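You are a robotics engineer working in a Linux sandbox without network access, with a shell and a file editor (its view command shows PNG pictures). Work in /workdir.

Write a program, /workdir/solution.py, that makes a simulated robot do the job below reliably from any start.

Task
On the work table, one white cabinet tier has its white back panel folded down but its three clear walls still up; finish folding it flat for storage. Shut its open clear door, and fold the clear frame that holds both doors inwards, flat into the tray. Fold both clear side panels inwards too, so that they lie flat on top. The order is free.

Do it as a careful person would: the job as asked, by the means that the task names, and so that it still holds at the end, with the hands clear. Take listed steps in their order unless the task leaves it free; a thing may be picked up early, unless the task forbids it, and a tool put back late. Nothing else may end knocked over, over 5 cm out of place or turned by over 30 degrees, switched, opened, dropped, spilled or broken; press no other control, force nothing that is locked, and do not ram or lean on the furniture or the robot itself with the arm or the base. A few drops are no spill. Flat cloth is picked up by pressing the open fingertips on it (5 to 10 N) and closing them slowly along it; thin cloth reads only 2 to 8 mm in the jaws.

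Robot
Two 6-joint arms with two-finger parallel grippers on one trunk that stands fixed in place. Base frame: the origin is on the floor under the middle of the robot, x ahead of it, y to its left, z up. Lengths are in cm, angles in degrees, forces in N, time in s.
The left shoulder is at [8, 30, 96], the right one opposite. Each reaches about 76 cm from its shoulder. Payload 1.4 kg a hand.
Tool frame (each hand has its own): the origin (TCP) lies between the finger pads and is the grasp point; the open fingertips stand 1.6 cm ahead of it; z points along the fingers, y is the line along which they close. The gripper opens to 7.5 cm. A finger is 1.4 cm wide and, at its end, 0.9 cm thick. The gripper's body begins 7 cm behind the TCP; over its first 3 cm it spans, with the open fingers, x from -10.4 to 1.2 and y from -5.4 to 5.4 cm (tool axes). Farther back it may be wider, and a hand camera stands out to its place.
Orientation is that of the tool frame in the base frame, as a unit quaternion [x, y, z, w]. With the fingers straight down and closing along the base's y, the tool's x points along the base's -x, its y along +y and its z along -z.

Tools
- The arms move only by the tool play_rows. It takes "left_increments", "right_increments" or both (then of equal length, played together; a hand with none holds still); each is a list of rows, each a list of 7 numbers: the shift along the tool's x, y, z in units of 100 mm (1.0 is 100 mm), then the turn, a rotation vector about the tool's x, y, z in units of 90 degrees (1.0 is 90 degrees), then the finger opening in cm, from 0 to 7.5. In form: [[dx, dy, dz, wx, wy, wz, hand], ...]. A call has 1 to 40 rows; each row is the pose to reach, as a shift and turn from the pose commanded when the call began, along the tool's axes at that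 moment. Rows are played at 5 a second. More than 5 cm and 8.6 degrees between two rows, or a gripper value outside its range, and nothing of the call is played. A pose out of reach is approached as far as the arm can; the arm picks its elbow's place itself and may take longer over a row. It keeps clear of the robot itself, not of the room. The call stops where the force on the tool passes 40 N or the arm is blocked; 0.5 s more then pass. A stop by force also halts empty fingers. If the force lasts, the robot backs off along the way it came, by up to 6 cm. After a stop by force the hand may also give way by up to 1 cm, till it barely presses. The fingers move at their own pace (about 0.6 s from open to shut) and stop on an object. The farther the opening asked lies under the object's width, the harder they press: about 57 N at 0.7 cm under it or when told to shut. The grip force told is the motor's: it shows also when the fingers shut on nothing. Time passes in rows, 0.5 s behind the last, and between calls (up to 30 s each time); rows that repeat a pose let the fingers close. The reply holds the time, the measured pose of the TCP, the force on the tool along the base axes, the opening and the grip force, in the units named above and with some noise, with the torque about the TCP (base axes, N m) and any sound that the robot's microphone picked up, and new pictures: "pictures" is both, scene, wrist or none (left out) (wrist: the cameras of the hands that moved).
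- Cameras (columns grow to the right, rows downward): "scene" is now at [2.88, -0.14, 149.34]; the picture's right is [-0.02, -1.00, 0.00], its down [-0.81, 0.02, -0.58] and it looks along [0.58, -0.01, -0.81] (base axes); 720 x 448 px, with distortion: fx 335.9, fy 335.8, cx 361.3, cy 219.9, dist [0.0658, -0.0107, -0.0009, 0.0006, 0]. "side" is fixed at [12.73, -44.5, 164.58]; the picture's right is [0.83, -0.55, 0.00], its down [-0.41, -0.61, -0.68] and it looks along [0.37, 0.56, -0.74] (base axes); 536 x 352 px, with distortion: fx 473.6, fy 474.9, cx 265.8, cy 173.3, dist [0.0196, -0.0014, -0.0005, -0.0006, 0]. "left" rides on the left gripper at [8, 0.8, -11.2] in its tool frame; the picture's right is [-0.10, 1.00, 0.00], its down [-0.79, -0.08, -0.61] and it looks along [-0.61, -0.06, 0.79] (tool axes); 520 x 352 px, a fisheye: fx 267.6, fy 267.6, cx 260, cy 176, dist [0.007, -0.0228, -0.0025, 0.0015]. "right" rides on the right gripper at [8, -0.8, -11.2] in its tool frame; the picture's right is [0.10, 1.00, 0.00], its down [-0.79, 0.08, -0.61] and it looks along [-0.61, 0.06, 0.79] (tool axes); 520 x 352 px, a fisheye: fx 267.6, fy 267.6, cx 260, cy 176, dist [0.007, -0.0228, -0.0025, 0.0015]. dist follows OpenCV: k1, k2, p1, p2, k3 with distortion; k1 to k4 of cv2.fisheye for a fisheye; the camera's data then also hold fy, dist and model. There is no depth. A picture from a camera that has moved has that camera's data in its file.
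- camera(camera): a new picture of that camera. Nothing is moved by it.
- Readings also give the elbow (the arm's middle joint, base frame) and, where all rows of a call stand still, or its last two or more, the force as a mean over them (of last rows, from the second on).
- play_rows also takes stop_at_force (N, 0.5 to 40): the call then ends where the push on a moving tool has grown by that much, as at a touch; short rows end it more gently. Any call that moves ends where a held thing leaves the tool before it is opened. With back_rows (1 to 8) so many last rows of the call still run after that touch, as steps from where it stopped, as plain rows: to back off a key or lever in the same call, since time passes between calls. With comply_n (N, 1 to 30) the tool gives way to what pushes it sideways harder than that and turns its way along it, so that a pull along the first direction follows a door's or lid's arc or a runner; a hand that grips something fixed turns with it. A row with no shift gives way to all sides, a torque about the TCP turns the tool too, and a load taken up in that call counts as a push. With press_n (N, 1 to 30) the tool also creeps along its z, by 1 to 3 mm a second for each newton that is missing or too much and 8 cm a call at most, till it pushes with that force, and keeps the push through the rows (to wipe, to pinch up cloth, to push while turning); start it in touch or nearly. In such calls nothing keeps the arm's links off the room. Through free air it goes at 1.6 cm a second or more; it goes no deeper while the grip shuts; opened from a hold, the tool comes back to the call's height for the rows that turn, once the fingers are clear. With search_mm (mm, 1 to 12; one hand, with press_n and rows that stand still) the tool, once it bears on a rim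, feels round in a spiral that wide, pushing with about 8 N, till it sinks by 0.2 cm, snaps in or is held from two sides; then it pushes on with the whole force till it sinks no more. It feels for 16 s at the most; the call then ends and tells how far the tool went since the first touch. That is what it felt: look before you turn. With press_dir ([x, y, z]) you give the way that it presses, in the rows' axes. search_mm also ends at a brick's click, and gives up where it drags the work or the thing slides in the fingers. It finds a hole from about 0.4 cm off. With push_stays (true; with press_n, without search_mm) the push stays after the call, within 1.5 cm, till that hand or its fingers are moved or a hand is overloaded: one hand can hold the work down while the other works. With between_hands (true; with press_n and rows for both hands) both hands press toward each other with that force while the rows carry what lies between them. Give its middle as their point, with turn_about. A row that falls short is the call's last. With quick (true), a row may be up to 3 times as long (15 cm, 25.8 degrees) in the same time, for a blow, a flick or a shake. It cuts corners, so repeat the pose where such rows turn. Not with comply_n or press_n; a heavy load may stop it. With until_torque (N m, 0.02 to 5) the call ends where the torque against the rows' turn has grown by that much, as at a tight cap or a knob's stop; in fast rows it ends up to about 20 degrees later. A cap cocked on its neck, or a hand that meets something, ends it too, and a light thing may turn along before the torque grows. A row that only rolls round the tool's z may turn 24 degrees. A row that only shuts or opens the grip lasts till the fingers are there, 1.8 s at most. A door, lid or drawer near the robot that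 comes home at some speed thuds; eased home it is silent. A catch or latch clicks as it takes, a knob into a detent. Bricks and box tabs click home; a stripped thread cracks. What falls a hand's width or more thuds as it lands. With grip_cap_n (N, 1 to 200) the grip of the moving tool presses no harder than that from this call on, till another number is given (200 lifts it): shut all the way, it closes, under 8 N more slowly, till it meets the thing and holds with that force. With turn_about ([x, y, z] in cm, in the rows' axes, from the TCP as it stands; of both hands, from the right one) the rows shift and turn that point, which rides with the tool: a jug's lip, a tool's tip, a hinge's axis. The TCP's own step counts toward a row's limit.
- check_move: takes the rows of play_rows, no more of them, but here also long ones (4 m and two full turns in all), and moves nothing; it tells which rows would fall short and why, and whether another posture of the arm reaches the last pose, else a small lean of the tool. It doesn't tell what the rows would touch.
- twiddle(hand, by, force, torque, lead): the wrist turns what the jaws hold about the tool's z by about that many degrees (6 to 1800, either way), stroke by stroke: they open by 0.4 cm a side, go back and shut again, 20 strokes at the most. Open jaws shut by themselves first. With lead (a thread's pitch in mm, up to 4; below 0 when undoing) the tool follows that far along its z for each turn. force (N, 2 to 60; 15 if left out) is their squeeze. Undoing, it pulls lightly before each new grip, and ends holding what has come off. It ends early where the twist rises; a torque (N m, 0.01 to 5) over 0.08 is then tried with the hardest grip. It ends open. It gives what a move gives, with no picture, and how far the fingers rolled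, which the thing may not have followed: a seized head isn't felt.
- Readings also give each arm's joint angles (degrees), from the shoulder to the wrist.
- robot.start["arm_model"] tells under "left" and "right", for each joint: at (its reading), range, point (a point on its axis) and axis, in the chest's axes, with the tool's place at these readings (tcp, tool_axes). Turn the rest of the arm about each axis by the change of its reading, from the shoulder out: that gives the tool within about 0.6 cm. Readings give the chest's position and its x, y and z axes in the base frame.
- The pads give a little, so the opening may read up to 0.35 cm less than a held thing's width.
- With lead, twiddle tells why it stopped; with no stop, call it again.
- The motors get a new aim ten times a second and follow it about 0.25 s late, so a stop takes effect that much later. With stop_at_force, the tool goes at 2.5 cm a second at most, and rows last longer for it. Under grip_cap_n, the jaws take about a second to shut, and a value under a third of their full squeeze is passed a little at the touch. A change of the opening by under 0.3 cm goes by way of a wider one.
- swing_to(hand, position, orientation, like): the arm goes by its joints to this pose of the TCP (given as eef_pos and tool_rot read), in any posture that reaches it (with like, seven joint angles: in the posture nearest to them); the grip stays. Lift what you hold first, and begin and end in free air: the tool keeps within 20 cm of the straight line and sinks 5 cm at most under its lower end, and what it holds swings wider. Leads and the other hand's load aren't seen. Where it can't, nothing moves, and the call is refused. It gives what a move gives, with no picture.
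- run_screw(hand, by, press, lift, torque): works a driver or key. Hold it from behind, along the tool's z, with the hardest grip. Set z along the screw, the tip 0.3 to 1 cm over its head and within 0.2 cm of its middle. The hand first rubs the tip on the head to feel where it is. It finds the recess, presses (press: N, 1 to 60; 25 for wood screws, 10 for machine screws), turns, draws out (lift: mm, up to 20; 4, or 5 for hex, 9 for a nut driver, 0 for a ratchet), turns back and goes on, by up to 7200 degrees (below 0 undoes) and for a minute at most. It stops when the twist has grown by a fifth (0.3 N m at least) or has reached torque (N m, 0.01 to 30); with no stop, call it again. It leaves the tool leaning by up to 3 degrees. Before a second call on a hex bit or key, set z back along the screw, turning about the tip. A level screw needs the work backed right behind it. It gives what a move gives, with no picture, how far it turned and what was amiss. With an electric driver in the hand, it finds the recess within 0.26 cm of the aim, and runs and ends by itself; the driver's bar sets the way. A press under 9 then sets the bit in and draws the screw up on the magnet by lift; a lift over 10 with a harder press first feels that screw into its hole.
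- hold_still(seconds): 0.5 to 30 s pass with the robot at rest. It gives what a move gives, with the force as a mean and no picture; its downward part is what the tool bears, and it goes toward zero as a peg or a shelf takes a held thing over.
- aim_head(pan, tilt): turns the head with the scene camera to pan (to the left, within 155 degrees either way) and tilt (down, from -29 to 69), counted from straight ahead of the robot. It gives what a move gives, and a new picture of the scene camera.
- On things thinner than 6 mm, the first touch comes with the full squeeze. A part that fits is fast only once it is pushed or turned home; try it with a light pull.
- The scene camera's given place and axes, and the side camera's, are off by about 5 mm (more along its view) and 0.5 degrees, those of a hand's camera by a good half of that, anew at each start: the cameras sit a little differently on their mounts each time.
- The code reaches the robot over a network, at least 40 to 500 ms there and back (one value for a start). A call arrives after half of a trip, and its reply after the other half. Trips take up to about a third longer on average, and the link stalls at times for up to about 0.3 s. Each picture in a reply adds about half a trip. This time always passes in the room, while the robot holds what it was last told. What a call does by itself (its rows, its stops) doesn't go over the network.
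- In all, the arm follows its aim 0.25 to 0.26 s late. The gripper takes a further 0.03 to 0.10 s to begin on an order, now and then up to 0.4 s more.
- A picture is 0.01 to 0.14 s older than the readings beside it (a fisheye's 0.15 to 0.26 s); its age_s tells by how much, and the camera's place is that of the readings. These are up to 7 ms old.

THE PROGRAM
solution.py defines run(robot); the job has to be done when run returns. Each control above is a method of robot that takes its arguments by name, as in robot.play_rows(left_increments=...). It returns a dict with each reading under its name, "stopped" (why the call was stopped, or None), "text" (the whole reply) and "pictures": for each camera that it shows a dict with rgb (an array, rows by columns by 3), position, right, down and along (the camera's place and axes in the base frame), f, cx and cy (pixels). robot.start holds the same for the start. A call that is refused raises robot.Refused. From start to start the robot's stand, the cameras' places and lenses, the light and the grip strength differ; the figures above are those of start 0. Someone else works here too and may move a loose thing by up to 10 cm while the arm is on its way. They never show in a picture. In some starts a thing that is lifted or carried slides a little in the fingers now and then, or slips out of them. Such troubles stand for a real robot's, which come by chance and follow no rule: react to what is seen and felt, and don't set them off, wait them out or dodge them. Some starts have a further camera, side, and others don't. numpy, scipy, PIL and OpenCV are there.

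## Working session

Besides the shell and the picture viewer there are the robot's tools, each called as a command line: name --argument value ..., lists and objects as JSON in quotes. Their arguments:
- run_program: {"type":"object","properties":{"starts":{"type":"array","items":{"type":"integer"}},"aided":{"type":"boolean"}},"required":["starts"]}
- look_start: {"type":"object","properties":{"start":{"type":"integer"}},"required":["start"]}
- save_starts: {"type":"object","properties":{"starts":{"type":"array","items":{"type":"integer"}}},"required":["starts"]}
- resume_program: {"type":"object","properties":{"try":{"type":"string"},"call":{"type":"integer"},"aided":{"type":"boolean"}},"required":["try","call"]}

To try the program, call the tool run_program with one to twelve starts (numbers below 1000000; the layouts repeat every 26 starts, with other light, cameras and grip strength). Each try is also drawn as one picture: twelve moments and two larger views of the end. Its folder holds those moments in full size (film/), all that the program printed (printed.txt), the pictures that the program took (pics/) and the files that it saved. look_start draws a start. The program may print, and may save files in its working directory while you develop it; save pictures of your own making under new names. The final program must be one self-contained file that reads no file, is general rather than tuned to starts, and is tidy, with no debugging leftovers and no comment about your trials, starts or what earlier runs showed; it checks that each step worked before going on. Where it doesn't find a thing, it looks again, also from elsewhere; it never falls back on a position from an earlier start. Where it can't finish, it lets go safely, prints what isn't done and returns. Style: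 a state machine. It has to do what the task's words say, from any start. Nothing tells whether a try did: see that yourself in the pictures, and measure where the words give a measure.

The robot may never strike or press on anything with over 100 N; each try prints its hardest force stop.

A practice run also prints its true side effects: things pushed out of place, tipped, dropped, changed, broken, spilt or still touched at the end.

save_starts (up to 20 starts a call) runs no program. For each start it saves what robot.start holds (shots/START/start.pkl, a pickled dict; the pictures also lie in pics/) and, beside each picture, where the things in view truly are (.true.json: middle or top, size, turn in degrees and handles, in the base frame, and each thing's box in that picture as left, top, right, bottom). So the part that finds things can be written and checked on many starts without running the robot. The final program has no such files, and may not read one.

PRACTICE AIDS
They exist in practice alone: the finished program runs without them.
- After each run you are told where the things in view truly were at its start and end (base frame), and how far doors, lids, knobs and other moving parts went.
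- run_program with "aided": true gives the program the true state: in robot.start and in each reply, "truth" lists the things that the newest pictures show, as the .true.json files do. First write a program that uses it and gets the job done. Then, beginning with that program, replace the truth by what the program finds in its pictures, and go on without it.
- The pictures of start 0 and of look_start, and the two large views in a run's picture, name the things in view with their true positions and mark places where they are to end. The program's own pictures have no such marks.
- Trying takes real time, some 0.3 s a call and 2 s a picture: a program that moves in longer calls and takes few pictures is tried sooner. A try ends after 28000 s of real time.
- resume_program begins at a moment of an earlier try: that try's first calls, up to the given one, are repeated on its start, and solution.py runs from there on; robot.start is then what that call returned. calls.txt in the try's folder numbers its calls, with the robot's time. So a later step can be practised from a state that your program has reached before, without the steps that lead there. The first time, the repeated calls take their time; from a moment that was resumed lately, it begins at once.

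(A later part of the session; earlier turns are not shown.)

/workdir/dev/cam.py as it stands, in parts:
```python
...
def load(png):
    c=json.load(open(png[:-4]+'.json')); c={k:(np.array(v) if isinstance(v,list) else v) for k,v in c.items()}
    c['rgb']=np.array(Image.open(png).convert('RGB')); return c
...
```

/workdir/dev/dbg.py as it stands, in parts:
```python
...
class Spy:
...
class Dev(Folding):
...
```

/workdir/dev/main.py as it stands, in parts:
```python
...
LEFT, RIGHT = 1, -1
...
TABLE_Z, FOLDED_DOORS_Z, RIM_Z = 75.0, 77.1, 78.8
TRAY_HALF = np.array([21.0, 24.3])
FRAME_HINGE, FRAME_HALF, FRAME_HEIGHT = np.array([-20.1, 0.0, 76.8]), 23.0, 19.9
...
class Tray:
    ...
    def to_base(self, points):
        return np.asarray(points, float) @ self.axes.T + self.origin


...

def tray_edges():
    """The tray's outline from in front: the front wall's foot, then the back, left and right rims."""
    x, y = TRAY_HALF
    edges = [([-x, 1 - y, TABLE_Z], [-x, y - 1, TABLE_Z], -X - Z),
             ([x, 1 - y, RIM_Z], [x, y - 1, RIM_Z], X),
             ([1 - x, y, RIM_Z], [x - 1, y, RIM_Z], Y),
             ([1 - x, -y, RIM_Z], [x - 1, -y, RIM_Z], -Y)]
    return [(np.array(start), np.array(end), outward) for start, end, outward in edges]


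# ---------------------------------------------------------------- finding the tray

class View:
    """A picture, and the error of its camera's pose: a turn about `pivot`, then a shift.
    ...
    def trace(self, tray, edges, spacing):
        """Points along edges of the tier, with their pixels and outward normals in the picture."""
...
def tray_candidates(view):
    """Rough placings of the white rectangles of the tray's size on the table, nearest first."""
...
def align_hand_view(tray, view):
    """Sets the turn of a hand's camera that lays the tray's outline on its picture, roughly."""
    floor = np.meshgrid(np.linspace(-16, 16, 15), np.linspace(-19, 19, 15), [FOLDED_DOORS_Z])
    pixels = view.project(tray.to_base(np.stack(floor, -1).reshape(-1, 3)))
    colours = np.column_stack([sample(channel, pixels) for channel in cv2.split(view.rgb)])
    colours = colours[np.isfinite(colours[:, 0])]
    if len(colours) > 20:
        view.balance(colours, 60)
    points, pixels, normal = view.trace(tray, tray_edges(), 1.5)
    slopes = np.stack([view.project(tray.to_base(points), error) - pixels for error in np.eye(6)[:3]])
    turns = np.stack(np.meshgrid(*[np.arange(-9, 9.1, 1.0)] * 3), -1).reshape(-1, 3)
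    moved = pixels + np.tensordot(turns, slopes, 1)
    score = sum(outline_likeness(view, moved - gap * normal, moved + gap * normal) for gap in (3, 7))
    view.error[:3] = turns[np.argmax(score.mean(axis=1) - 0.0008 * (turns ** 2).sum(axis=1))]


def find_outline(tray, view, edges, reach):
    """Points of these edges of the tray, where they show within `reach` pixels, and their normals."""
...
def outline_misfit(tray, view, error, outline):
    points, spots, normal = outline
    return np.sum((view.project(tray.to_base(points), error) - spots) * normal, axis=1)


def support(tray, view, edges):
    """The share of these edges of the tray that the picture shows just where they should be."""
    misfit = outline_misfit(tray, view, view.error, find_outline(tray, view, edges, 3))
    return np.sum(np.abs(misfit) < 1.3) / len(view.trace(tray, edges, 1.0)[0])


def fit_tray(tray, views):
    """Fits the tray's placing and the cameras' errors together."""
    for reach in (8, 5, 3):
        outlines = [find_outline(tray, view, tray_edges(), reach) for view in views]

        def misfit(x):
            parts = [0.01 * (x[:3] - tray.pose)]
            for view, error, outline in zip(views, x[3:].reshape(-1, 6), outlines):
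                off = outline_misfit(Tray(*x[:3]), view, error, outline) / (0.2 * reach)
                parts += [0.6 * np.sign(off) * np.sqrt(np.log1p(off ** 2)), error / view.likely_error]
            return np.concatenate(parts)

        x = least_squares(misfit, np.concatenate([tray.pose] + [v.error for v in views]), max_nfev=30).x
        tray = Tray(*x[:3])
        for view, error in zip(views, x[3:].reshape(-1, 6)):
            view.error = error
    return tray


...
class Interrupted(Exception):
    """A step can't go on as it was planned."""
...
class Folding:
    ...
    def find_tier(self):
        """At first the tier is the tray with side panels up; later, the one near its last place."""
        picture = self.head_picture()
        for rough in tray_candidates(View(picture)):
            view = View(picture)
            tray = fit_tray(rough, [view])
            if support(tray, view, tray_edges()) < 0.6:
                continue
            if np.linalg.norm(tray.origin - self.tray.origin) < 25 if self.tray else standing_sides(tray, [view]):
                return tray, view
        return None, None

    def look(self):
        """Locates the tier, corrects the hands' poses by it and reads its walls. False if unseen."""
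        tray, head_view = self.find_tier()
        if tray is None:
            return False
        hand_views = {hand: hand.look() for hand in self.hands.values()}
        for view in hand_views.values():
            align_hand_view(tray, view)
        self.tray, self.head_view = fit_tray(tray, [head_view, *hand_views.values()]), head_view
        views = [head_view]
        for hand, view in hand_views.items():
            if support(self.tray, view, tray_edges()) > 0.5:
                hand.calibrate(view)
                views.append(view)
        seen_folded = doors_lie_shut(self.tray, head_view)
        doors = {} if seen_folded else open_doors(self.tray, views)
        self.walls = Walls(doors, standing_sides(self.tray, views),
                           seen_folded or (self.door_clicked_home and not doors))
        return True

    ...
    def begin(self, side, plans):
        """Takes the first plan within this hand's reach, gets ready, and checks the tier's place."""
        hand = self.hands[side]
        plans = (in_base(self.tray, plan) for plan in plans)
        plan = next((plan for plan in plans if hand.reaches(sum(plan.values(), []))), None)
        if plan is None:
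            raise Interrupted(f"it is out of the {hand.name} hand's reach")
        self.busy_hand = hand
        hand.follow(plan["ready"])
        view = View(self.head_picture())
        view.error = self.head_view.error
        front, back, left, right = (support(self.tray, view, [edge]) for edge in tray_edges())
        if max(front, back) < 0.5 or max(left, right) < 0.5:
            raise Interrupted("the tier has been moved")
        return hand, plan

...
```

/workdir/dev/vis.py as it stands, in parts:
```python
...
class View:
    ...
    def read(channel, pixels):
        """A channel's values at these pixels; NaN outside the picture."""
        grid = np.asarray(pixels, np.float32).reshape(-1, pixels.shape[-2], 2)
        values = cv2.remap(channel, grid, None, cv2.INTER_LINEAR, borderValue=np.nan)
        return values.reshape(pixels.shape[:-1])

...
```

```bash
cd /workdir; cat > dev/t20.py <<'EOF'
import sys,pickle; sys.path.insert(0,'dev')
from main import *
np.set_printoptions(precision=2, suppress=True, linewidth=170)
for r in sys.argv[1:]:
    L=pickle.load(open(f'runs/{r}/log.pkl','rb'))
    for st,piv,vs in L:
        V=[View(p,t) for p,t in vs]
        t0=fit_tray(tray_candidates(View(vs[0][0]))[0],[V[0]])
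        for v in V[1:]: align_hand_view(t0,v)
        t=fit_tray(t0,V)
        print(r,piv,'head',t0.pose,'joint',t.pose,'H',V[0].error,'L',V[1].error,'R',V[2].error,[round(support(t,v,tray_edges()),2) for v in V])
EOF
python3 dev/t20.py 010_start3 010_start10; cut -c1-220 runs/010_start10/dev.txt
```

```text
010_start3 [50.4, 0.0, 76.8] head [70.41 -0.42 -0.26] joint [70.71 -0.11 -0.04] H [ 0.26 -0.57  0.18  0.27  0.07  0.49] L [ 0.14  2.32  1.9   0.04 -0.1  -0.09] R [ 2.24  1.   -2.46 -0.3   0.03 -0.16] [np.float64(0.98), np.float64(0.72), np.float64(0.73)]
010_start3 [50.4, 0.0, 76.8] head [70.38 -0.46 -0.19] joint [70.63 -1.13 -0.05] H [-0.01 -0.58 -0.01  0.23 -0.35  0.44] L [ 0.07  2.37  1.6  -0.   -1.1  -0.15] R [ 1.66  0.75 -2.89 -0.23  1.45 -0.49] [np.float64(0.99), np.float64(0.74), np.float64(0.69)]
010_start3 [50.4, 0.0, 76.8] head [70.37 -0.4  -0.23] joint [70.63 -1.22 -0.11] H [-0.   -0.56 -0.05  0.23 -0.4   0.48] L [-0.01  2.37  1.51 -0.03 -1.2  -0.08] R [ 1.7   0.59 -2.6  -0.2   1.6  -0.49] [np.float64(0.99), np.float64(0.74), np.float64(0.71)]
010_start3 [50.4, 0.0, 76.8] head [70.36 -0.38 -0.24] joint [70.61 -1.27 -0.11] H [-0.02 -0.57 -0.05  0.2  -0.44  0.45] L [-0.03  2.44  1.46  0.   -1.21 -0.05] R [ 1.55  0.51 -2.57 -0.2   1.65 -0.51] [np.float64(1.0), np.float64(0.74), np.float64(0.7)]
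010_start3 [50.3, -0.8, 76.8] head [70.34 -0.88  0.36] joint [70.62 -0.64  0.5 ] H [ 0.34 -0.65  0.14  0.23  0.04  0.4 ] L [ 0.    2.3   1.87  0.01 -0.14 -0.19] R [ 2.36  1.01 -2.41 -0.25  0.1  -0.09] [np.float64(1.0), np.float64(0.74), np.float64(0.74)]
010_start10 [45.4, -5.0, 76.8] head [65.56 -4.37  0.25] joint [65.49 -4.77  0.09] H [-0.28  0.36 -0.17 -0.03 -0.11 -0.3 ] L [-0.56  2.46  0.68 -0.09 -0.15 -0.34] R [-2.04  1.31  2.08  0.13  0.26 -0.46] [np.float64(0.98), np.float64(0.74), np.float64(0.77)]
010_start10 [45.4, -5.0, 76.8] head [65.62 -4.37  0.21] joint [65.5  -4.74  0.07] H [-0.25  0.35 -0.16 -0.07 -0.13 -0.28] L [-0.54  2.5   0.49 -0.06 -0.19 -0.44] R [-2.05  1.36  2.04  0.13  0.32 -0.45] [np.float64(0.98), np.float64(0.76), np.float64(0.78)]
010_start10 [45.4, -5.0, 76.8] head [65.57 -4.53  0.31] joint [65.53 -4.73  0.15] H [-0.32  0.35 -0.15 -0.03 -0.03 -0.31] L [-0.55  2.54  0.62 -0.1  -0.26 -0.35] R [-2.08  1.41  1.98  0.13  0.29 -0.35] [np.float64(0.99), np.float64(0.76), np.float64(0.78)]
010_start10 [45.4, -4.9, 76.8] head [65.53 -4.31  0.25] joint [65.42 -5.41  0.03] H [-0.49  0.38 -0.31 -0.05 -0.43 -0.33] L [-0.57  2.6   0.53 -0.12 -0.97 -0.28] R [-2.5   0.87  1.77  0.17  1.4  -0.93] [np.float64(0.99), np.float64(0.76), np.float64(0.75)]
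010_start10 [45.3, -5.3, 76.8] head [65.46 -4.28  0.53] joint [65.39 -4.8   0.34] H [-0.06  0.35 -0.22 -0.04 -0.19 -0.32] L [-0.66  2.45  0.55 -0.11 -0.26 -0.37] R [-1.81  1.49  2.14  0.15  0.45 -0.46] [np.float64(1.0), np.float64(0.75), np.float64(0.8)]
survey [65.49 -4.77  0.09] sup [0.98 0.74 0.77] {1: 50.5} {1: 89.0, -1: 89.0} False False | LD=50.0 RD=0.0 FR=90.0 LS=90.0 RS=90.0 piv [45.4, -5.0]
-> PUSH_DOOR
  #10 l 8 t 20.4 [29.01, 10.68, 102.28] lag [-0.1  0.  -0.1] F [-0.3, 2.8, -1.5] op 0.03  LD=50.0 RD=0.0 FR=90.0 LS=90.0 RS=90.0 piv [45.4, -5.0]
  #12 l 40 t 36.4 [40.04, 0.79, 93.44] lag [ 0.2 -0.2 -0.3] F [4.5, -4.4, 0.1] op 0.03 ['heard: click'] LD=0.0 RD=0.0 FR=90.0 LS=90.0 RS=90.0 piv [45.4, -5.0]
  #13 l 1 t 38.0 [38.77, 1.13, 93.38] lag [ 0.2 -0.1 -0.4] F [4.1, -2.8, -0.5] op 0.03  LD=0.0 RD=0.0 FR=90.0 LS=90.0 RS=90.0 piv [45.4, -5.0]
  #15 l 4 t 41.3 [31.92, 4.3, 99.68] lag [-0.2  0.1 -0.7] F [4.0, -2.5, -0.8] op 0.03  LD=0.0 RD=0.0 FR=90.0 LS=90.0 RS=90.0 piv [45.4, -5.0]
  #16 l 12 t 44.7 [29.19, 32.87, 100.24] lag [ 0.  -0.3 -0.2] F [-1.1, -1.3, -2.0] op 0.03  LD=0.0 RD=0.0 FR=90.0 LS=90.0 RS=90.0 piv [45.4, -5.0]
  #17 r 3 t 46.3 [28.9, -33.28, 100.42] lag [-0.  -0.1 -0.3] F [1.3, 0.9, -2.0] op 0.0  LD=0.0 RD=0.0 FR=90.0 LS=90.0 RS=90.0 piv [45.4, -5.0]
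survey [65.5  -4.74  0.07] sup [0.98 0.76 0.78] {} {1: 89.5, -1: 89.0} False False | LD=0.0 RD=0.0 FR=90.0 LS=90.0 RS=90.0 piv [45.4, -5.0]
-> TIP_FRAME
  #23 r 9 t 55.7 [38.93, -11.59, 102.61] lag [-0.4 -0.3 -0.1] F [-0.4, -0.5, -0.4] op 0.0  LD=0.0 RD=0.0 FR=90.0 LS=90.0 RS=90.0 piv [45.4, -5.0]
  #25 r 35 t 66.3 [53.63, -11.23, 93.64] lag [-0.4  0.1 -0. ] F [-5.2, -2.0, 0.1] op 0.0 ['heard: thud'] LD=-0.0 RD=-0.0 FR=-0.0 LS=90.0 RS=90.0 piv [45.4, -5.0]
  #27 l 3 t 69.5 [29.0, 33.26, 100.42] lag [-0.  -0.2 -0.2] F [-0.1, -0.7, -1.4] op 0.03  LD=-0.0 RD=-0.0 FR=-0.0 LS=90.0 RS=90.0 piv [45.4, -5.0]
  #28 r 8 t 72.1 [32.09, -14.08, 100.84] lag [0.2 0.2 0.1] F [2.8, 1.2, 1.7] op 0.0  LD=-0.0 RD=-0.0 FR=-0.0 LS=90.0 RS=90.0 piv [45.4, -5.0]
  #29 r 9 t 75.0 [28.71, -33.16, 100.54] lag [-0.2  0.1 -0.2] F [-1.8, 2.5, -1.8] op 0.0  LD=-0.0 RD=-0.0 FR=-0.0 LS=90.0 RS=90.0 piv [45.4, -5.0]
survey [65.53 -4.73  0.15] sup [0.99 0.76 0.78] {} {1: 89.5, -1: 89.0} True True | LD=-0.0 RD=-0.0 FR=-0.0 LS=90.0 RS=90.0 piv [45.4, -5.0]
-> LOWER_LEFT
  #35 l 8 t 83.1 [47.19, 18.98, 102.49] lag [-0.1 -0.  -0. ] F [-1.9, 1.2, -0.4] op 7.48  LD=-0.0 RD=-0.0 FR=-0.0 LS=90.0 RS=90.0 piv [45.4, -5.0]
  #37 l 10 t 89.2 [52.11, 18.22, 95.13] lag [-0.2  0.1  0. ] F [-3.4, 2.4, -0.6] op 2.55  LD=-0.0 RD=-0.0 FR=-0.0 LS=90.0 RS=90.0 piv [45.4, -5.0]
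  #38 l 3 t 91.8 [52.15, 17.78, 95.13] lag [-0.2 -0.3  0. ] F [-3.2, 1.1, -0.4] op 0.67  LD=-0.0 RD=-0.0 FR=-0.0 LS=88.4 RS=90.0 piv [45.4, -4.9]
  #39 l 40 t 100.9 [51.56, 3.26, 81.54] lag [ 0.4 -0.2  0.3] F [3.0, -0.2, 0.4] op 7.0  LD=-0.0 RD=-0.0 FR=-0.0 LS=10.1 RS=90.0 piv [45.4, -4.9]
  #40 l 31 t 108.1 [48.77, -0.16, 84.67] lag [ 0.1  0.2 -0.6] F [5.4, -7.6, 0.3] op 6.99 ['heard: thud'] LD=-0.0 RD=-0.0 FR=-0.0 LS=-0.0 RS=90.0 piv [45.4, -4.9]
  #42 l 8 t 112.3 [32.26, 2.62, 100.53] lag [ 0.2 -0.1  0. ] F [1.7, -3.8, 2.4] op 6.99  LD=-0.0 RD=-0.0 FR=-0.0 LS=-0.0 RS=90.0 piv [45.4, -4.9]
  #43 l 13 t 116.7 [29.02, 33.29, 100.33] lag [-0.1 -0.1 -0.2] F [-2.1, -1.1, -2.1] op 0.03  LD=-0.0 RD=-0.0 FR=-0.0 LS=-0.0 RS=90.0 piv [45.4, -4.9]
  #44 r 3 t 118.3 [28.88, -33.27, 100.35] lag [-0.2  0.1 -0.2] F [-1.1, 1.2, -2.2] op 0.0  LD=-0.0 RD=-0.0 FR=-0.0 LS=-0.0 RS=90.0 piv [45.4, -4.9]
survey [65.42 -5.41  0.03] sup [0.99 0.76 0.75] {} {-1: 89.5} True True | LD=-0.0 RD=-0.0 FR=-0.0 LS=-0.0 RS=90.0 piv [45.4, -4.9]
-> LOWER_RIGHT
  #50 r 7 t 127.1 [46.87, -30.37, 102.92] lag [-0.3 -0.1 -0.2] F [-7.0, -0.1, -4.3] op 7.52  LD=-0.0 RD=-0.0 FR=-0.0 LS=-0.0 RS=90.0 piv [45.4, -4.9]
  #52 r 10 t 133.2 [52.27, -29.29, 96.27] lag [0.1 0.1 0.6] F [0.0, -0.2, 1.9] op 2.54  LD=-0.0 RD=-0.0 FR=-0.0 LS=-0.0 RS=90.0 piv [45.4, -5.0]
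  #53 r 3 t 136.2 [52.29, -28.7, 96.21] lag [0.1 0.7 0.5] F [-3.4, -0.6, 0.1] op 0.56  LD=-0.0 RD=-0.0 FR=-0.0 LS=-0.0 RS=89.2 piv [45.3, -5.3]
  #54 r 40 t 145.3 [51.41, -14.25, 82.14] lag [0.4 0.5 0.3] F [-0.6, -0.6, 1.8] op 7.01  LD=-0.0 RD=-0.0 FR=-0.0 LS=-0.0 RS=14.0 piv [45.3, -5.3]
  #55 r 32 t 152.7 [48.43, -11.09, 85.07] lag [-0.1 -0.2 -0.8] F [0.7, -0.9, -2.1] op 7.0 ['heard: thud'] LD=-0.0 RD=-0.0 FR=-0.0 LS=-0.0 RS=-0.0 piv [45.3, -5.3]
  #57 l 3 t 155.9 [29.08, 34.02, 100.21] lag [-0.1 -0.1 -0.3] F [-1.9, -2.0, -2.3] op 0.03  LD=-0.0 RD=-0.0 FR=-0.0 LS=-0.0 RS=-0.0 piv [45.3, -5.3]
  #58 r 8 t 158.5 [32.3, -13.67, 101.3] lag [0.3 0.3 0.2] F [3.8, 0.6, 1.8] op 7.0  LD=-0.0 RD=-0.0 FR=-0.0 LS=-0.0 RS=-0.0 piv [45.3, -5.3]
  #59 r 9 t 162.1 [29.03, -34.44, 101.07] lag [ 0.   0.  -0.1] F [0.5, -0.3, -0.8] op 0.01  LD=-0.0 RD=-0.0 FR=-0.0 LS=-0.0 RS=-0.0 piv [45.3, -5.3]
survey [65.39 -4.8   0.34] sup [1.   0.75 0.8 ] {} {} True True | LD=-0.0 RD=-0.0 FR=-0.0 LS=-0.0 RS=-0.0 piv [45.3, -5.3]
-> DONE
```

```bash
cd /workdir; cat > dev/t21.py <<'EOF'
import sys,pickle; sys.path.insert(0,'dev')
from main import *
np.set_printoptions(precision=2, suppress=True, linewidth=170)
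r=sys.argv[1]; ks=[int(a) for a in sys.argv[2:]]
L=pickle.load(open(f'runs/{r}/log.pkl','rb'))
rows=[]
for k in ks:
    st,piv,vs=L[k]
    V=[View(p,t) for p,t in vs]
    t0=fit_tray(tray_candidates(View(vs[0][0]))[0],[V[0]])
    for v in V[1:]: align_hand_view(t0,v); print('aligned',v.error)
    t=fit_tray(t0,V)
    ims=[]
    for v in V[1:]:
        S=1.6
        im=cv2.resize(np.asarray(v.picture['rgb'])[...,::-1].copy(),None,fx=S,fy=S,interpolation=cv2.INTER_CUBIC)
        o=find_outline(t,v,tray_edges(),3)
        m=outline_misfit(t,v,v.error,o)
        for p in v.trace(t,tray_edges(),1.0)[1]: cv2.circle(im,tuple(int(x) for x in ((p+0.5)*S-0.5).round()),1,(255,0,0),-1)
        for p,e in zip(o[1],m): cv2.circle(im,tuple(int(x) for x in ((p+0.5)*S-0.5).round()),1,(0,200,0) if abs(e)<1.3 else (0,0,255),-1)
        ims.append(im)
        print(k,v.error,[ (len(find_outline(t,v,[e],3)[0]), round(float(np.median(outline_misfit(t,v,v.error,find_outline(t,v,[e],3)))),2) if len(find_outline(t,v,[e],3)[0]) else None) for e in tray_edges()])
    rows.append(np.hstack(ims))
cv2.imwrite('v/fit.png',np.vstack(rows))
EOF
python3 dev/t21.py 010_start3 0 2
```

```text
aligned [0. 2. 1. 0. 0. 0.]
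aligned [ 2.  1. -2.  0.  0.  0.]
0 [ 0.14  2.32  1.9   0.04 -0.1  -0.09] [(46, 0.0), (20, 0.0), (40, 0.0), (18, 0.0)]
0 [ 2.24  1.   -2.46 -0.3   0.03 -0.16] [(46, 0.0), (23, 0.0), (18, 0.25), (40, 0.25)]
aligned [-1.  3.  1.  0.  0.  0.]
aligned [ 2.  1. -1.  0.  0.  0.]
2 [-0.01  2.37  1.51 -0.03 -1.2  -0.08] [(46, 0.0), (24, 0.0), (40, -0.12), (18, -0.25)]
2 [ 1.7   0.59 -2.6  -0.2   1.6  -0.49] [(45, 0.0), (26, 0.0), (19, -0.25), (35, 0.0)]
```

View /workdir/v/fit.png

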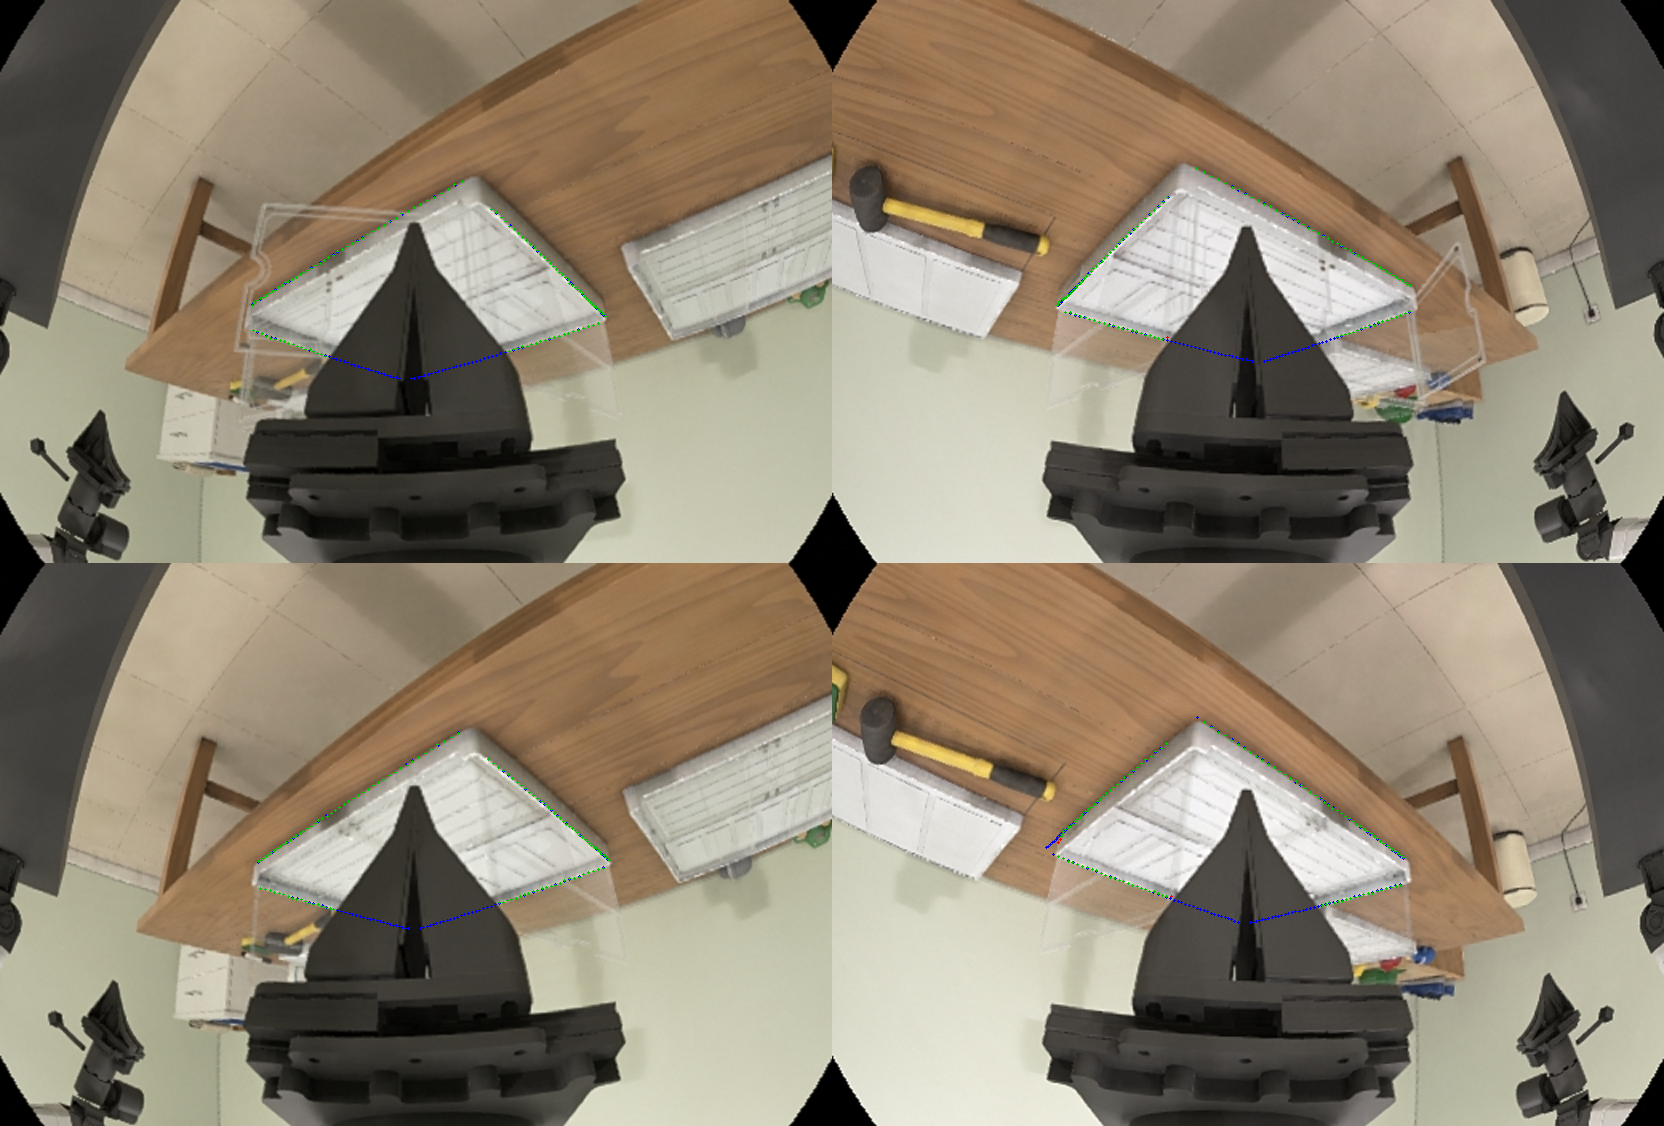

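```bash
cd /workdir; cp dev/main.py dev/main_v1.py; python3 - <<'EOF'
s=open('dev/main.py').read()
old=s[s.index('def tray_edges():'):s.index('# ---------------------------------------------------------------- finding the tray')]
new='''def tray_edges(tray, view):
    """The tray's outline in this view: front, back, left and right.

    Each is the foot of a wall whose outer face shows, and otherwise its rim.
    """
    eye, half = (view.place - tray.origin) @ tray.axes, np.append(TRAY_HALF, 0)
    edges = []
    for outward, along in ((-X, Y), (X, Y), (Y, X), (-Y, X)):
        face_shows = (eye - outward * half) @ outward > 0
        middle = outward * half + (TABLE_Z if face_shows else RIM_Z) * Z
        reach = along * (half - 1)
        edges.append((middle - reach, middle + reach, outward - Z if face_shows else outward))
    return edges


'''
s=s.replace(old,new)
s=s.replace("view.trace(tray, tray_edges(), 1.5)","view.trace(tray, tray_edges(tray, view), 1.5)")
s=s.replace("find_outline(tray, view, tray_edges(), reach)","find_outline(tray, view, tray_edges(tray, view), reach)")
s=s.replace("support(tray, view, tray_edges())","support(tray, view, tray_edges(tray, view))")
s=s.replace("support(self.tray, view, tray_edges())","support(self.tray, view, tray_edges(self.tray, view))")
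s=s.replace("for edge in tray_edges())","for edge in tray_edges(self.tray, view))")
open('dev/main.py','w').write(s)
EOF
grep -n "tray_edges" dev/main.py; sed -i 's/tray_edges())/tray_edges(self.tray, v))/' dev/dbg.py
cat > dev/t22.py <<'EOF'
import sys,pickle,glob; sys.path.insert(0,'dev')
import importlib
M=importlib.import_module(sys.argv[1]); globals().update({k:v for k,v in vars(M).items() if not k.startswith('__')})
np.set_printoptions(precision=2, suppress=True, linewidth=200)
E=[]
for f in sorted(glob.glob('runs/0*/log.pkl')):
    L=pickle.load(open(f,'rb'))
    for st,piv,vs in L:
        if len(vs)<3 or piv is None: continue
        V=[View(p,t) for p,t in vs]
        t0=fit_tray(tray_candidates(View(vs[0][0]))[0],[V[0]])
        for v in V[1:]: align_hand_view(t0,v)
        t=fit_tray(t0,V)
        te=(lambda v: tray_edges(t,v)) if sys.argv[1]=='main' else (lambda v: tray_edges())
        p=t.to_base(FRAME_HINGE)[:2]-np.array(piv[:2])
        E.append(np.r_[p,V[1].error[3:],V[2].error[3:]])
        print(f[5:-8],p,'L',V[1].error,'R',V[2].error,np.array([support(t,v,te(v)) for v in V]))
E=np.array(E); print(E.mean(0),E.std(0),np.abs(E).max(0))
EOF
ls runs/*/log.pkl; python3 dev/t22.py main
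```

```text
99:def tray_edges(tray, view):
229:    points, pixels, normal = view.trace(tray, tray_edges(tray, view), 1.5)
264:        outlines = [find_outline(tray, view, tray_edges(tray, view), reach) for view in views]
649:            if support(tray, view, tray_edges(tray, view)) < 0.6:
666:            if support(self.tray, view, tray_edges(self.tray, view)) > 0.5:
702:        front, back, left, right = (support(self.tray, view, [edge]) for edge in tray_edges(self.tray, view))
runs/007_start0/log.pkl
runs/007_start4/log.pkl
runs/008_start2/log.pkl
runs/008_start33/log.pkl
runs/008_start7/log.pkl
runs/009_start2/log.pkl
runs/009_start33/log.pkl
runs/010_start10/log.pkl
runs/010_start3/log.pkl
007_start0 [ 0.19 -1.15] L [-1.06  2.29  1.65 -0.39  1.47  0.28] R [ 0.18 -2.    1.85 -0.12 -0.87  0.18] [0.97 0.72 0.75]
007_start0 [ 0.26 -1.26] L [-1.1   2.37  1.47 -0.32  1.44  0.3 ] R [ 0.24 -1.96  1.9  -0.05 -0.81  0.14] [0.99 0.73 0.73]
007_start0 [ 0.24 -1.24] L [-1.21  2.37  1.36 -0.28  1.42  0.25] R [ 0.2  -2.    2.07 -0.07 -0.74  0.09] [0.99 0.74 0.72]
007_start0 [ 0.18 -1.23] L [-1.26  2.36  1.28 -0.31  1.44  0.29] R [ 0.28 -2.01  2.12 -0.04 -0.76  0.03] [1.   0.74 0.74]
007_start4 [0.57 0.66] L [ 1.33 -1.74  0.8   0.3   1.32 -0.05] R [ 0.91 -0.25 -2.23 -0.13 -1.55  0.42] [0.97 0.69 0.76]
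007_start4 [0.7 0.6] L [ 1.6  -1.54  0.79  0.25  1.15  0.28] R [ 0.71 -0.17 -2.47 -0.12 -1.45  0.6 ] [0.99 0.69 0.75]
007_start4 [0.63 0.63] L [ 1.47 -1.67  0.67  0.28  1.22  0.09] R [ 0.75 -0.23 -2.26 -0.08 -1.56  0.44] [0.99 0.7  0.74]
007_start4 [0.65 0.73] L [ 1.57 -1.61  0.73  0.23  1.23  0.16] R [ 0.8  -0.1  -2.36 -0.1  -1.54  0.54] [1.   0.67 0.76]
008_start2 [-0.18  0.26] L [-1.78 -0.01  1.1   0.1  -0.3  -0.09] R [-0.93 -1.8   4.07  0.25  0.21  0.42] [0.95 0.65 0.73]
008_start2 [-0.12 -0.77] L [-2.51  0.45  0.76  0.06  1.09  0.32] R [-0.92 -2.01  4.07  0.24 -0.81  0.2 ] [0.99 0.74 0.72]
008_start2 [-0.17 -0.87] L [-2.47  0.45  0.78  0.05  1.11  0.31] R [-0.95 -2.06  4.02  0.25 -0.77  0.16] [0.99 0.71 0.74]
008_start2 [-0.21 -0.74] L [-2.44  0.43  0.72  0.03  1.1   0.27] R [-0.81 -1.94  4.06  0.29 -0.77  0.14] [1.   0.73 0.73]
008_start33 [0.04 0.57] L [-0.44 -2.81 -1.11  0.07  0.33  0.2 ] R [-2.94 -4.83  0.4  -0.42 -0.81 -0.47] [0.94 0.54 0.61]
008_start33 [0.16 0.31] L [-0.82 -2.81 -1.21  0.15  0.64  0.12] R [-3.09 -4.94  0.29 -0.42 -0.94 -0.45] [0.97 0.54 0.6 ]
008_start33 [0.2  1.87] L [-0.17 -2.9  -0.71  0.13  0.02  0.06] R [-1.26 -3.75  1.29 -0.43 -1.12  0.54] [0.97 0.5  0.77]
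008_start33 [ 0.28 -1.94] L [-1.79 -2.37 -1.62  0.1   1.6   0.21] R [-5.38 -5.1  -1.35 -0.55 -0.84 -0.31] [0.97 0.72 0.44]
008_start7 [-0.16  0.36] L [-0.62 -3.01 -1.27  0.09 -0.07  0.24] R [-2.11 -3.93  1.35  0.2   0.08  0.01] [0.98 0.76 0.79]
008_start7 [-0.16  0.46] L [-0.7  -3.13 -1.38  0.1  -0.03  0.13] R [-2.27 -3.82  1.45  0.18 -0.01 -0.1 ] [0.99 0.74 0.78]
008_start7 [-0.16  0.4 ] L [-0.69 -3.09 -1.08  0.02 -0.06  0.15] R [-2.28 -3.81  1.59  0.16 -0.04 -0.11] [0.99 0.74 0.78]
008_start7 [-0.15  0.33] L [-0.71 -3.07 -1.24  0.05 -0.08  0.11] R [-2.29 -3.79  1.6   0.19  0.01 -0.19] [1.   0.75 0.79]
009_start2 [-0.09 -0.85] L [-2.49  0.44  0.81  0.06  1.15  0.21] R [-1.13 -1.75  3.72  0.19 -0.77  0.56] [0.95 0.72 0.71]
009_start33 [0.05 0.94] L [-0.3  -2.89 -1.    0.12  0.05  0.15] R [-2.59 -4.66  0.54 -0.44 -0.71 -0.39] [0.94 0.52 0.61]
010_start10 [0.   0.21] L [-0.57  2.47  0.68 -0.06 -0.22 -0.37] R [-2.08  1.3   2.    0.08  0.34 -0.45] [0.98 0.74 0.78]
010_start10 [0.  0.2] L [-0.52  2.5   0.49 -0.06 -0.29 -0.43] R [-2.11  1.37  2.    0.13  0.4  -0.43] [0.98 0.76 0.8 ]
010_start10 [0.03 0.19] L [-0.57  2.53  0.61 -0.08 -0.32 -0.4 ] R [-2.12  1.37  1.95  0.12  0.38 -0.38] [0.99 0.76 0.79]
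010_start10 [-0.04  0.21] L [-0.58  2.54  0.63 -0.12 -0.32 -0.34] R [-2.09  1.21  2.01  0.14  0.39 -0.59] [0.99 0.77 0.8 ]
010_start10 [0.01 0.36] L [-0.63  2.48  0.56 -0.11 -0.28 -0.33] R [-1.81  1.48  2.08  0.15  0.49 -0.48] [1.   0.75 0.81]
010_start3 [ 0.43 -1.24] L [-0.41  2.7   1.79 -0.13  1.4   0.36] R [ 2.05  1.18 -2.83 -0.35 -0.96  0.17] [0.98 0.7  0.71]
010_start3 [ 0.39 -1.25] L [-0.4   2.79  1.55 -0.14  1.39  0.4 ] R [ 2.12  1.12 -2.8  -0.3  -0.98 -0.05] [0.99 0.73 0.74]
010_start3 [ 0.36 -1.28] L [-0.68  2.82  1.45 -0.14  1.47  0.29] R [ 2.29  0.99 -2.56 -0.3  -0.98 -0.11] [0.99 0.72 0.76]
010_start3 [ 0.23 -0.1 ] L [-0.    2.36  1.74 -0.02 -0.19 -0.1 ] R [ 2.19  0.93 -2.27 -0.3   0.11 -0.09] [1.   0.72 0.76]
010_start3 [ 0.26 -0.05] L [ 0.06  2.5   1.98 -0.02 -0.11  0.04] R [ 2.35  1.03 -2.45 -0.24  0.06 -0.05] [1.   0.73 0.75]
[ 0.14 -0.15  0.    0.62  0.1  -0.06 -0.54  0.  ] [0.26 0.86 0.17 0.73 0.24 0.25 0.63 0.35] [0.7  1.94 0.39 1.6  0.43 0.55 1.56 0.6 ]
```

```bash
cd /workdir; python3 - <<'EOF'
s=open('dev/main.py').read()
old=s[s.index('def tray_edges(tray, view):'):s.index('# ---------------------------------------------------------------- finding the tray')]
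new='''def tray_edges(tray, view):
    """The tray's outline in this view: the front wall's foot, then the back and side rims.

    A side wall whose shaded outer face shows is left out: its rim and its foot look alike.
    """
    x, y = TRAY_HALF
    eye = (view.place - tray.origin) @ tray.axes
    edges = [([-x, 1 - y, TABLE_Z], [-x, y - 1, TABLE_Z], -X - Z), ([x, 1 - y, RIM_Z], [x, y - 1, RIM_Z], X)]
    edges += [([1 - x, side * y, RIM_Z], [x - 1, side * y, RIM_Z], side * Y)
              for side in (LEFT, RIGHT) if side * eye[1] < y + 2]
    return [(np.array(start), np.array(end), outward) for start, end, outward in edges]


'''
s=s.replace(old,new)
open('dev/main.py','w').write(s)
EOF
python3 dev/t22.py main;  python3 dev/t22.py main_v1 | cut -c1-150
```

```text
007_start0 [0.   0.11] L [-0.47  1.83  1.86 -0.27  0.05 -0.19] R [ 0.42 -2.08  2.23 -0.07  0.01 -0.03] [0.97 0.65 0.71]
007_start0 [0.11 0.09] L [-0.43  1.95  1.71 -0.23  0.02 -0.09] R [ 0.53 -2.    2.33  0.    0.01 -0.03] [0.99 0.67 0.66]
007_start0 [0.11 0.04] L [-0.6   1.93  1.67 -0.21  0.06 -0.17] R [ 0.47 -1.96  2.44 -0.02  0.03 -0.  ] [0.99 0.69 0.67]
007_start0 [0.04 0.1 ] L [-0.61  1.87  1.6  -0.22  0.05 -0.2 ] R [ 0.49 -1.98  2.49 -0.01  0.   -0.02] [1.   0.69 0.66]
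007_start4 [ 0.5  -0.02] L [ 1.64 -1.64  0.86  0.24  0.    0.17] R [ 0.3  -0.77 -2.49 -0.03  0.02 -0.09] [0.97 0.64 0.71]
007_start4 [ 0.54 -0.07] L [ 1.63 -1.64  0.6   0.31  0.    0.11] R [ 0.31 -0.86 -2.57 -0.03 -0.03 -0.15] [0.99 0.64 0.7 ]
007_start4 [ 0.55 -0.16] L [ 1.56 -1.65  0.57  0.31  0.01  0.11] R [ 0.16 -0.74 -2.51 -0.04 -0.   -0.01] [0.99 0.64 0.7 ]
007_start4 [0.51 0.05] L [ 1.68 -1.64  0.57  0.29  0.01  0.09] R [ 0.32 -0.73 -2.51 -0.04 -0.01 -0.11] [1.   0.65 0.7 ]
008_start2 [-0.19  0.04] L [-1.88  0.09  1.11  0.02 -0.02  0.05] R [-0.79 -1.98  4.14  0.32  0.02  0.15] [0.94 0.65 0.67]
008_start2 [-0.19 -0.13] L [-2.06  0.14  0.92  0.08 -0.02  0.08] R [-0.91 -2.03  4.17  0.29  0.04  0.11] [1.   0.68 0.65]
008_start2 [-0.25 -0.18] L [-1.99  0.1   0.94  0.08 -0.01  0.01] R [-0.94 -2.03  4.11  0.27  0.06  0.13] [0.99 0.64 0.66]
008_start2 [-0.26 -0.08] L [-1.95  0.08  0.92  0.05  0.01 -0.01] R [-0.85 -1.9   4.14  0.3   0.05  0.18] [1.   0.65 0.67]
008_start33 [-0.01 -0.4 ] L [-0.66 -2.78 -1.33  0.11 -0.01  0.17] R [-2.18 -4.39  0.95 -0.47  0.02 -0.11] [0.94 0.68 0.7 ]
008_start33 [ 0.1  -0.21] L [-0.78 -2.83 -1.31  0.15 -0.02  0.12] R [-2.06 -4.51  0.99 -0.38 -0.05 -0.22] [0.97 0.66 0.7 ]
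008_start33 [ 0.07 -0.21] L [-0.84 -2.69 -1.27  0.18 -0.02  0.09] R [-2.08 -4.53  0.83 -0.41 -0.08 -0.24] [0.96 0.65 0.7 ]
008_start33 [ 0.04 -0.18] L [-0.77 -2.59 -1.47  0.17 -0.02  0.19] R [-2.03 -4.39  1.05 -0.39 -0.06 -0.17] [0.97 0.66 0.7 ]
008_start7 [-0.11  0.32] L [-0.67 -3.05 -1.21  0.08 -0.03  0.2 ] R [-2.22 -3.84  1.25  0.18  0.03  0.18] [0.98 0.68 0.73]
008_start7 [-0.12  0.34] L [-0.76 -3.08 -1.38  0.13 -0.02  0.14] R [-2.43 -3.76  1.31  0.13  0.02  0.07] [0.99 0.67 0.72]
008_start7 [-0.11  0.14] L [-0.78 -3.05 -1.08  0.05 -0.01  0.15] R [-2.52 -3.76  1.37  0.1   0.01  0.05] [0.99 0.65 0.72]
008_start7 [-0.12  0.16] L [-0.8  -3.06 -1.23  0.06  0.01  0.1 ] R [-2.42 -3.7   1.48  0.15 -0.01 -0.04] [1.   0.67 0.73]
009_start2 [-0.19 -0.02] L [-1.89  0.13  1.02  0.02 -0.02  0.07] R [-0.85 -1.99  4.08  0.32  0.02  0.15] [0.95 0.64 0.67]
009_start33 [ 0.02 -0.27] L [-0.64 -2.75 -1.29  0.15 -0.02  0.2 ] R [-2.11 -4.38  0.97 -0.46 -0.05 -0.14] [0.94 0.67 0.7 ]
010_start10 [0.12 0.39] L [-0.38  2.66  0.91 -0.11  0.01 -0.04] R [-2.14  1.65  1.89  0.06  0.02  0.  ] [0.98 0.67 0.71]
010_start10 [0.14 0.49] L [-0.37  2.7   0.74 -0.08  0.03 -0.12] R [-2.06  1.6   1.86  0.06 -0.02 -0.09] [0.98 0.69 0.73]
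010_start10 [0.15 0.29] L [-0.48  2.65  0.75 -0.14  0.02 -0.11] R [-2.12  1.58  1.8   0.09 -0.   -0.07] [0.99 0.69 0.73]
010_start10 [0.08 0.22] L [-0.6   2.69  0.74 -0.11  0.01 -0.16] R [-2.19  1.6   1.82  0.07  0.05 -0.05] [0.99 0.69 0.73]
010_start10 [0.09 0.71] L [-0.55  2.54  0.72 -0.14  0.02 -0.19] R [-1.74  1.81  2.06  0.12  0.01 -0.07] [1.   0.67 0.75]
010_start3 [ 0.2  -0.25] L [ 0.1   2.33  1.81  0.02  0.03 -0.07] R [ 2.23  0.97 -2.44 -0.27 -0.02 -0.22] [0.98 0.64 0.66]
010_start3 [ 0.26 -0.33] L [ 0.01  2.36  1.68 -0.01  0.03 -0.08] R [ 2.17  1.03 -2.6  -0.3  -0.   -0.18] [0.99 0.67 0.67]
010_start3 [ 0.26 -0.3 ] L [-0.1   2.42  1.69 -0.03  0.03 -0.06] R [ 2.34  0.89 -2.34 -0.29 -0.02 -0.21] [0.99 0.66 0.69]
010_start3 [ 0.2  -0.31] L [-0.17  2.47  1.62  0.01  0.03 -0.11] R [ 2.22  0.9  -2.27 -0.31 -0.   -0.16] [1.   0.66 0.68]
010_start3 [ 0.22 -0.11] L [-0.07  2.44  1.87  0.01  0.04 -0.11] R [ 2.41  1.01 -2.39 -0.23 -0.04 -0.14] [1.   0.66 0.67]
[ 0.09  0.01  0.03  0.01  0.01 -0.04  0.   -0.05] [0.22 0.26 0.15 0.02 0.13 0.24 0.03 0.12] [0.55 0.71 0.31 0.06 0.2  0.47 0.08 0.24]
007_start0 [-0.05  0.05] L [-0.5   1.84  1.83 -0.24 -0.08 -0.25] R [ 0.4  -2.21  2.33 -0.06  0.15 -0.14] [0.97 0.73 0.77]
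007_start0 [0.07 0.  ] L [-0.5   1.89  1.65 -0.21 -0.07 -0.22] R [ 0.48 -2.06  2.34 -0.01  0.15 -0.08] [0.99 0.75 0.73]
007_start0 [0.07 0.02] L [-0.54  1.83  1.62 -0.21 -0.13 -0.25] R [ 0.5  -2.14  2.49 -0.    0.22 -0.2 ] [0.99 0.76 0.74]
007_start0 [0.01 0.02] L [-0.62  1.84  1.57 -0.19 -0.16 -0.28] R [ 0.43 -2.03  2.46 -0.02  0.27 -0.08] [1.   0.76 0.74]
007_start4 [ 0.48 -0.09] L [ 1.46 -1.66  0.76  0.26  0.32  0.07] R [ 0.41 -0.74 -2.42 -0.03 -0.28 -0.12] [0.97 0.72 0.77]
007_start4 [ 0.54 -0.14] L [ 1.51 -1.68  0.51  0.33  0.3   0.07] R [ 0.32 -0.79 -2.56 -0.06 -0.28 -0.06] [0.99 0.73 0.77]
007_start4 [ 0.52 -0.1 ] L [ 1.46 -1.66  0.48  0.33  0.31  0.05] R [ 0.33 -0.78 -2.35 -0.03 -0.34 -0.09] [0.99 0.73 0.77]
007_start4 [ 0.49 -0.05] L [ 1.48 -1.6   0.48  0.31  0.34  0.02] R [ 0.37 -0.74 -2.46 -0.07 -0.28 -0.1 ] [1.   0.73 0.77]
008_start2 [-0.23  0.36] L [-1.71 -0.05  1.13  0.07 -0.44 -0.12] R [-0.82 -1.96  4.22  0.31  0.29  0.18] [0.94 0.74 0.75]
008_start2 [-0.22  0.35] L [-1.8  -0.04  1.    0.12 -0.5  -0.08] R [-0.84 -1.98  4.25  0.27  0.3   0.14] [1.   0.75 0.73]
008_start2 [-0.25  0.3 ] L [-1.75 -0.14  1.04  0.1  -0.45 -0.19] R [-0.87 -1.98  4.16  0.25  0.27  0.19] [0.99 0.74 0.73]
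008_start2 [-0.28  0.41] L [-1.72 -0.12  1.04  0.06 -0.52 -0.22] R [-0.77 -1.88  4.22  0.3   0.33  0.18] [1.   0.74 0.74]
008_start33 [0.01 0.18] L [-0.64 -2.85 -1.29  0.14  0.26  0.05] R [-1.86 -4.15  1.13 -0.5  -0.52  0.14] [0.94 0.76 0.77]
008_start33 [0.13 0.21] L [-0.75 -2.84 -1.23  0.16  0.27  0.09] R [-1.88 -4.23  1.08 -0.41 -0.52  0.08] [0.97 0.74 0.77]
008_start33 [0.09 0.28] L [-0.79 -2.75 -1.2   0.17  0.25  0.04] R [-1.8  -4.27  1.03 -0.41 -0.56 -0.01] [0.96 0.73 0.77]
008_start33 [0.06 0.27] L [-0.74 -2.73 -1.4   0.16  0.16  0.05] R [-1.75 -4.17  1.22 -0.41 -0.5   0.05] [0.97 0.74 0.77]
008_start7 [-0.2  -0.45] L [-0.7  -3.07 -1.34  0.06 -0.79  0.19] R [-2.58 -4.34  1.12  0.25  1.08 -0.39] [0.98 0.75 0.76]
008_start7 [-0.19 -0.4 ] L [-0.74 -3.07 -1.44  0.09 -0.83  0.17] R [-2.75 -4.29  1.15  0.22  1.1  -0.57] [0.99 0.74 0.75]
008_start7 [-0.2  -0.46] L [-0.66 -2.99 -1.15  0.03 -0.89  0.25] R [-2.82 -4.32  1.24  0.19  1.14 -0.64] [0.99 0.73 0.74]
008_start7 [-0.2  -0.44] L [-0.64 -2.96 -1.27  0.02 -0.89  0.25] R [-2.76 -4.22  1.37  0.23  1.12 -0.62] [1.   0.75 0.75]
009_start2 [-0.23  0.37] L [-1.74 -0.12  1.03  0.08 -0.45 -0.19] R [-0.78 -2.01  4.13  0.3   0.31  0.12] [0.94 0.73 0.74]
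009_start33 [0.02 0.14] L [-0.65 -2.91 -1.26  0.14  0.25  0.05] R [-1.84 -4.21  1.13 -0.46 -0.55  0.01] [0.94 0.76 0.76]
010_start10 [-0.01  0.2 ] L [-0.56  2.46  0.68 -0.09 -0.15 -0.34] R [-2.04  1.31  2.08  0.13  0.26 -0.46] [0.98 0.74 0.77]
010_start10 [-0.    0.23] L [-0.54  2.5   0.49 -0.06 -0.19 -0.44] R [-2.05  1.36  2.04  0.13  0.32 -0.45] [0.98 0.76 0.78]
010_start10 [0.03 0.21] L [-0.55  2.54  0.62 -0.1  -0.26 -0.35] R [-2.08  1.41  1.98  0.13  0.29 -0.35] [0.99 0.76 0.78]
010_start10 [-0.08 -0.52] L [-0.57  2.6   0.53 -0.12 -0.97 -0.28] R [-2.5   0.87  1.77  0.17  1.4  -0.93] [0.99 0.76 0.75]
010_start10 [-0.01  0.38] L [-0.66  2.45  0.55 -0.11 -0.26 -0.37] R [-1.81  1.49  2.14  0.15  0.45 -0.46] [1.   0.75 0.8 ]
010_start3 [ 0.21 -0.1 ] L [ 0.14  2.32  1.9   0.04 -0.1  -0.09] R [ 2.24  1.   -2.46 -0.3   0.03 -0.16] [0.98 0.72 0.73]
010_start3 [ 0.13 -1.12] L [ 0.07  2.37  1.6  -0.   -1.1  -0.15] R [ 1.66  0.75 -2.89 -0.23  1.45 -0.49] [0.99 0.74 0.69]
010_start3 [ 0.13 -1.18] L [-0.01  2.37  1.51 -0.03 -1.2  -0.08] R [ 1.7   0.59 -2.6  -0.2   1.6  -0.49] [0.99 0.74 0.71]
010_start3 [ 0.11 -1.23] L [-0.03  2.44  1.46  0.   -1.21 -0.05] R [ 1.55  0.51 -2.57 -0.2   1.65 -0.51] [1.   0.74 0.7 ]
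010_start3 [ 0.22 -0.02] L [ 0.    2.3   1.87  0.01 -0.14 -0.19] R [ 2.36  1.01 -2.41 -0.25  0.1  -0.09] [1.   0.74 0.74]
[ 0.04 -0.07  0.04 -0.29 -0.09 -0.02  0.33 -0.2 ] [0.23 0.44 0.15 0.48 0.18 0.25 0.65 0.29] [0.54 1.23 0.33 1.21 0.44 0.5  1.65 0.93]
```

```bash
cd /workdir; python3 - <<'EOF'
s=open('dev/main.py').read()
old=s[s.index("        front, back, left, right = "):s.index('            raise Interrupted("the tier has been moved")')]
new='''        front, back, *sides = (support(self.tray, view, [edge]) for edge in tray_edges(self.tray, view))
        if max(front, back) < 0.5 or max(sides) < 0.5:
'''
s=s.replace(old,new)
open('dev/main.py','w').write(s)
EOF
cat > dev/e8.py <<'EOF'
def run(robot):
    robot=Spy(robot); job=Dev(robot); robot.job=job
    robot.peek=True
    job.run()
EOF
cat dev/main.py dev/dbg.py dev/e8.py > solution.py; python3 -c "import ast;ast.parse(open('solution.py').read())"; grep -n "support(" dev/dbg.py
```

```text
40:        dprint('survey', self.tray.pose, 'sup', np.array([support(self.tray, v, tray_edges(self.tray, v)) for v in V]), {k: round(float(a), 1) for k, a in w.open_doors.items()}, {k: round(float(a), 1) for k, a in w.standing_sides.items()}, bool(w.frame_folded), bool(doors_lie_shut(self.tray, V[0])), '|', self.robot.show())
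```

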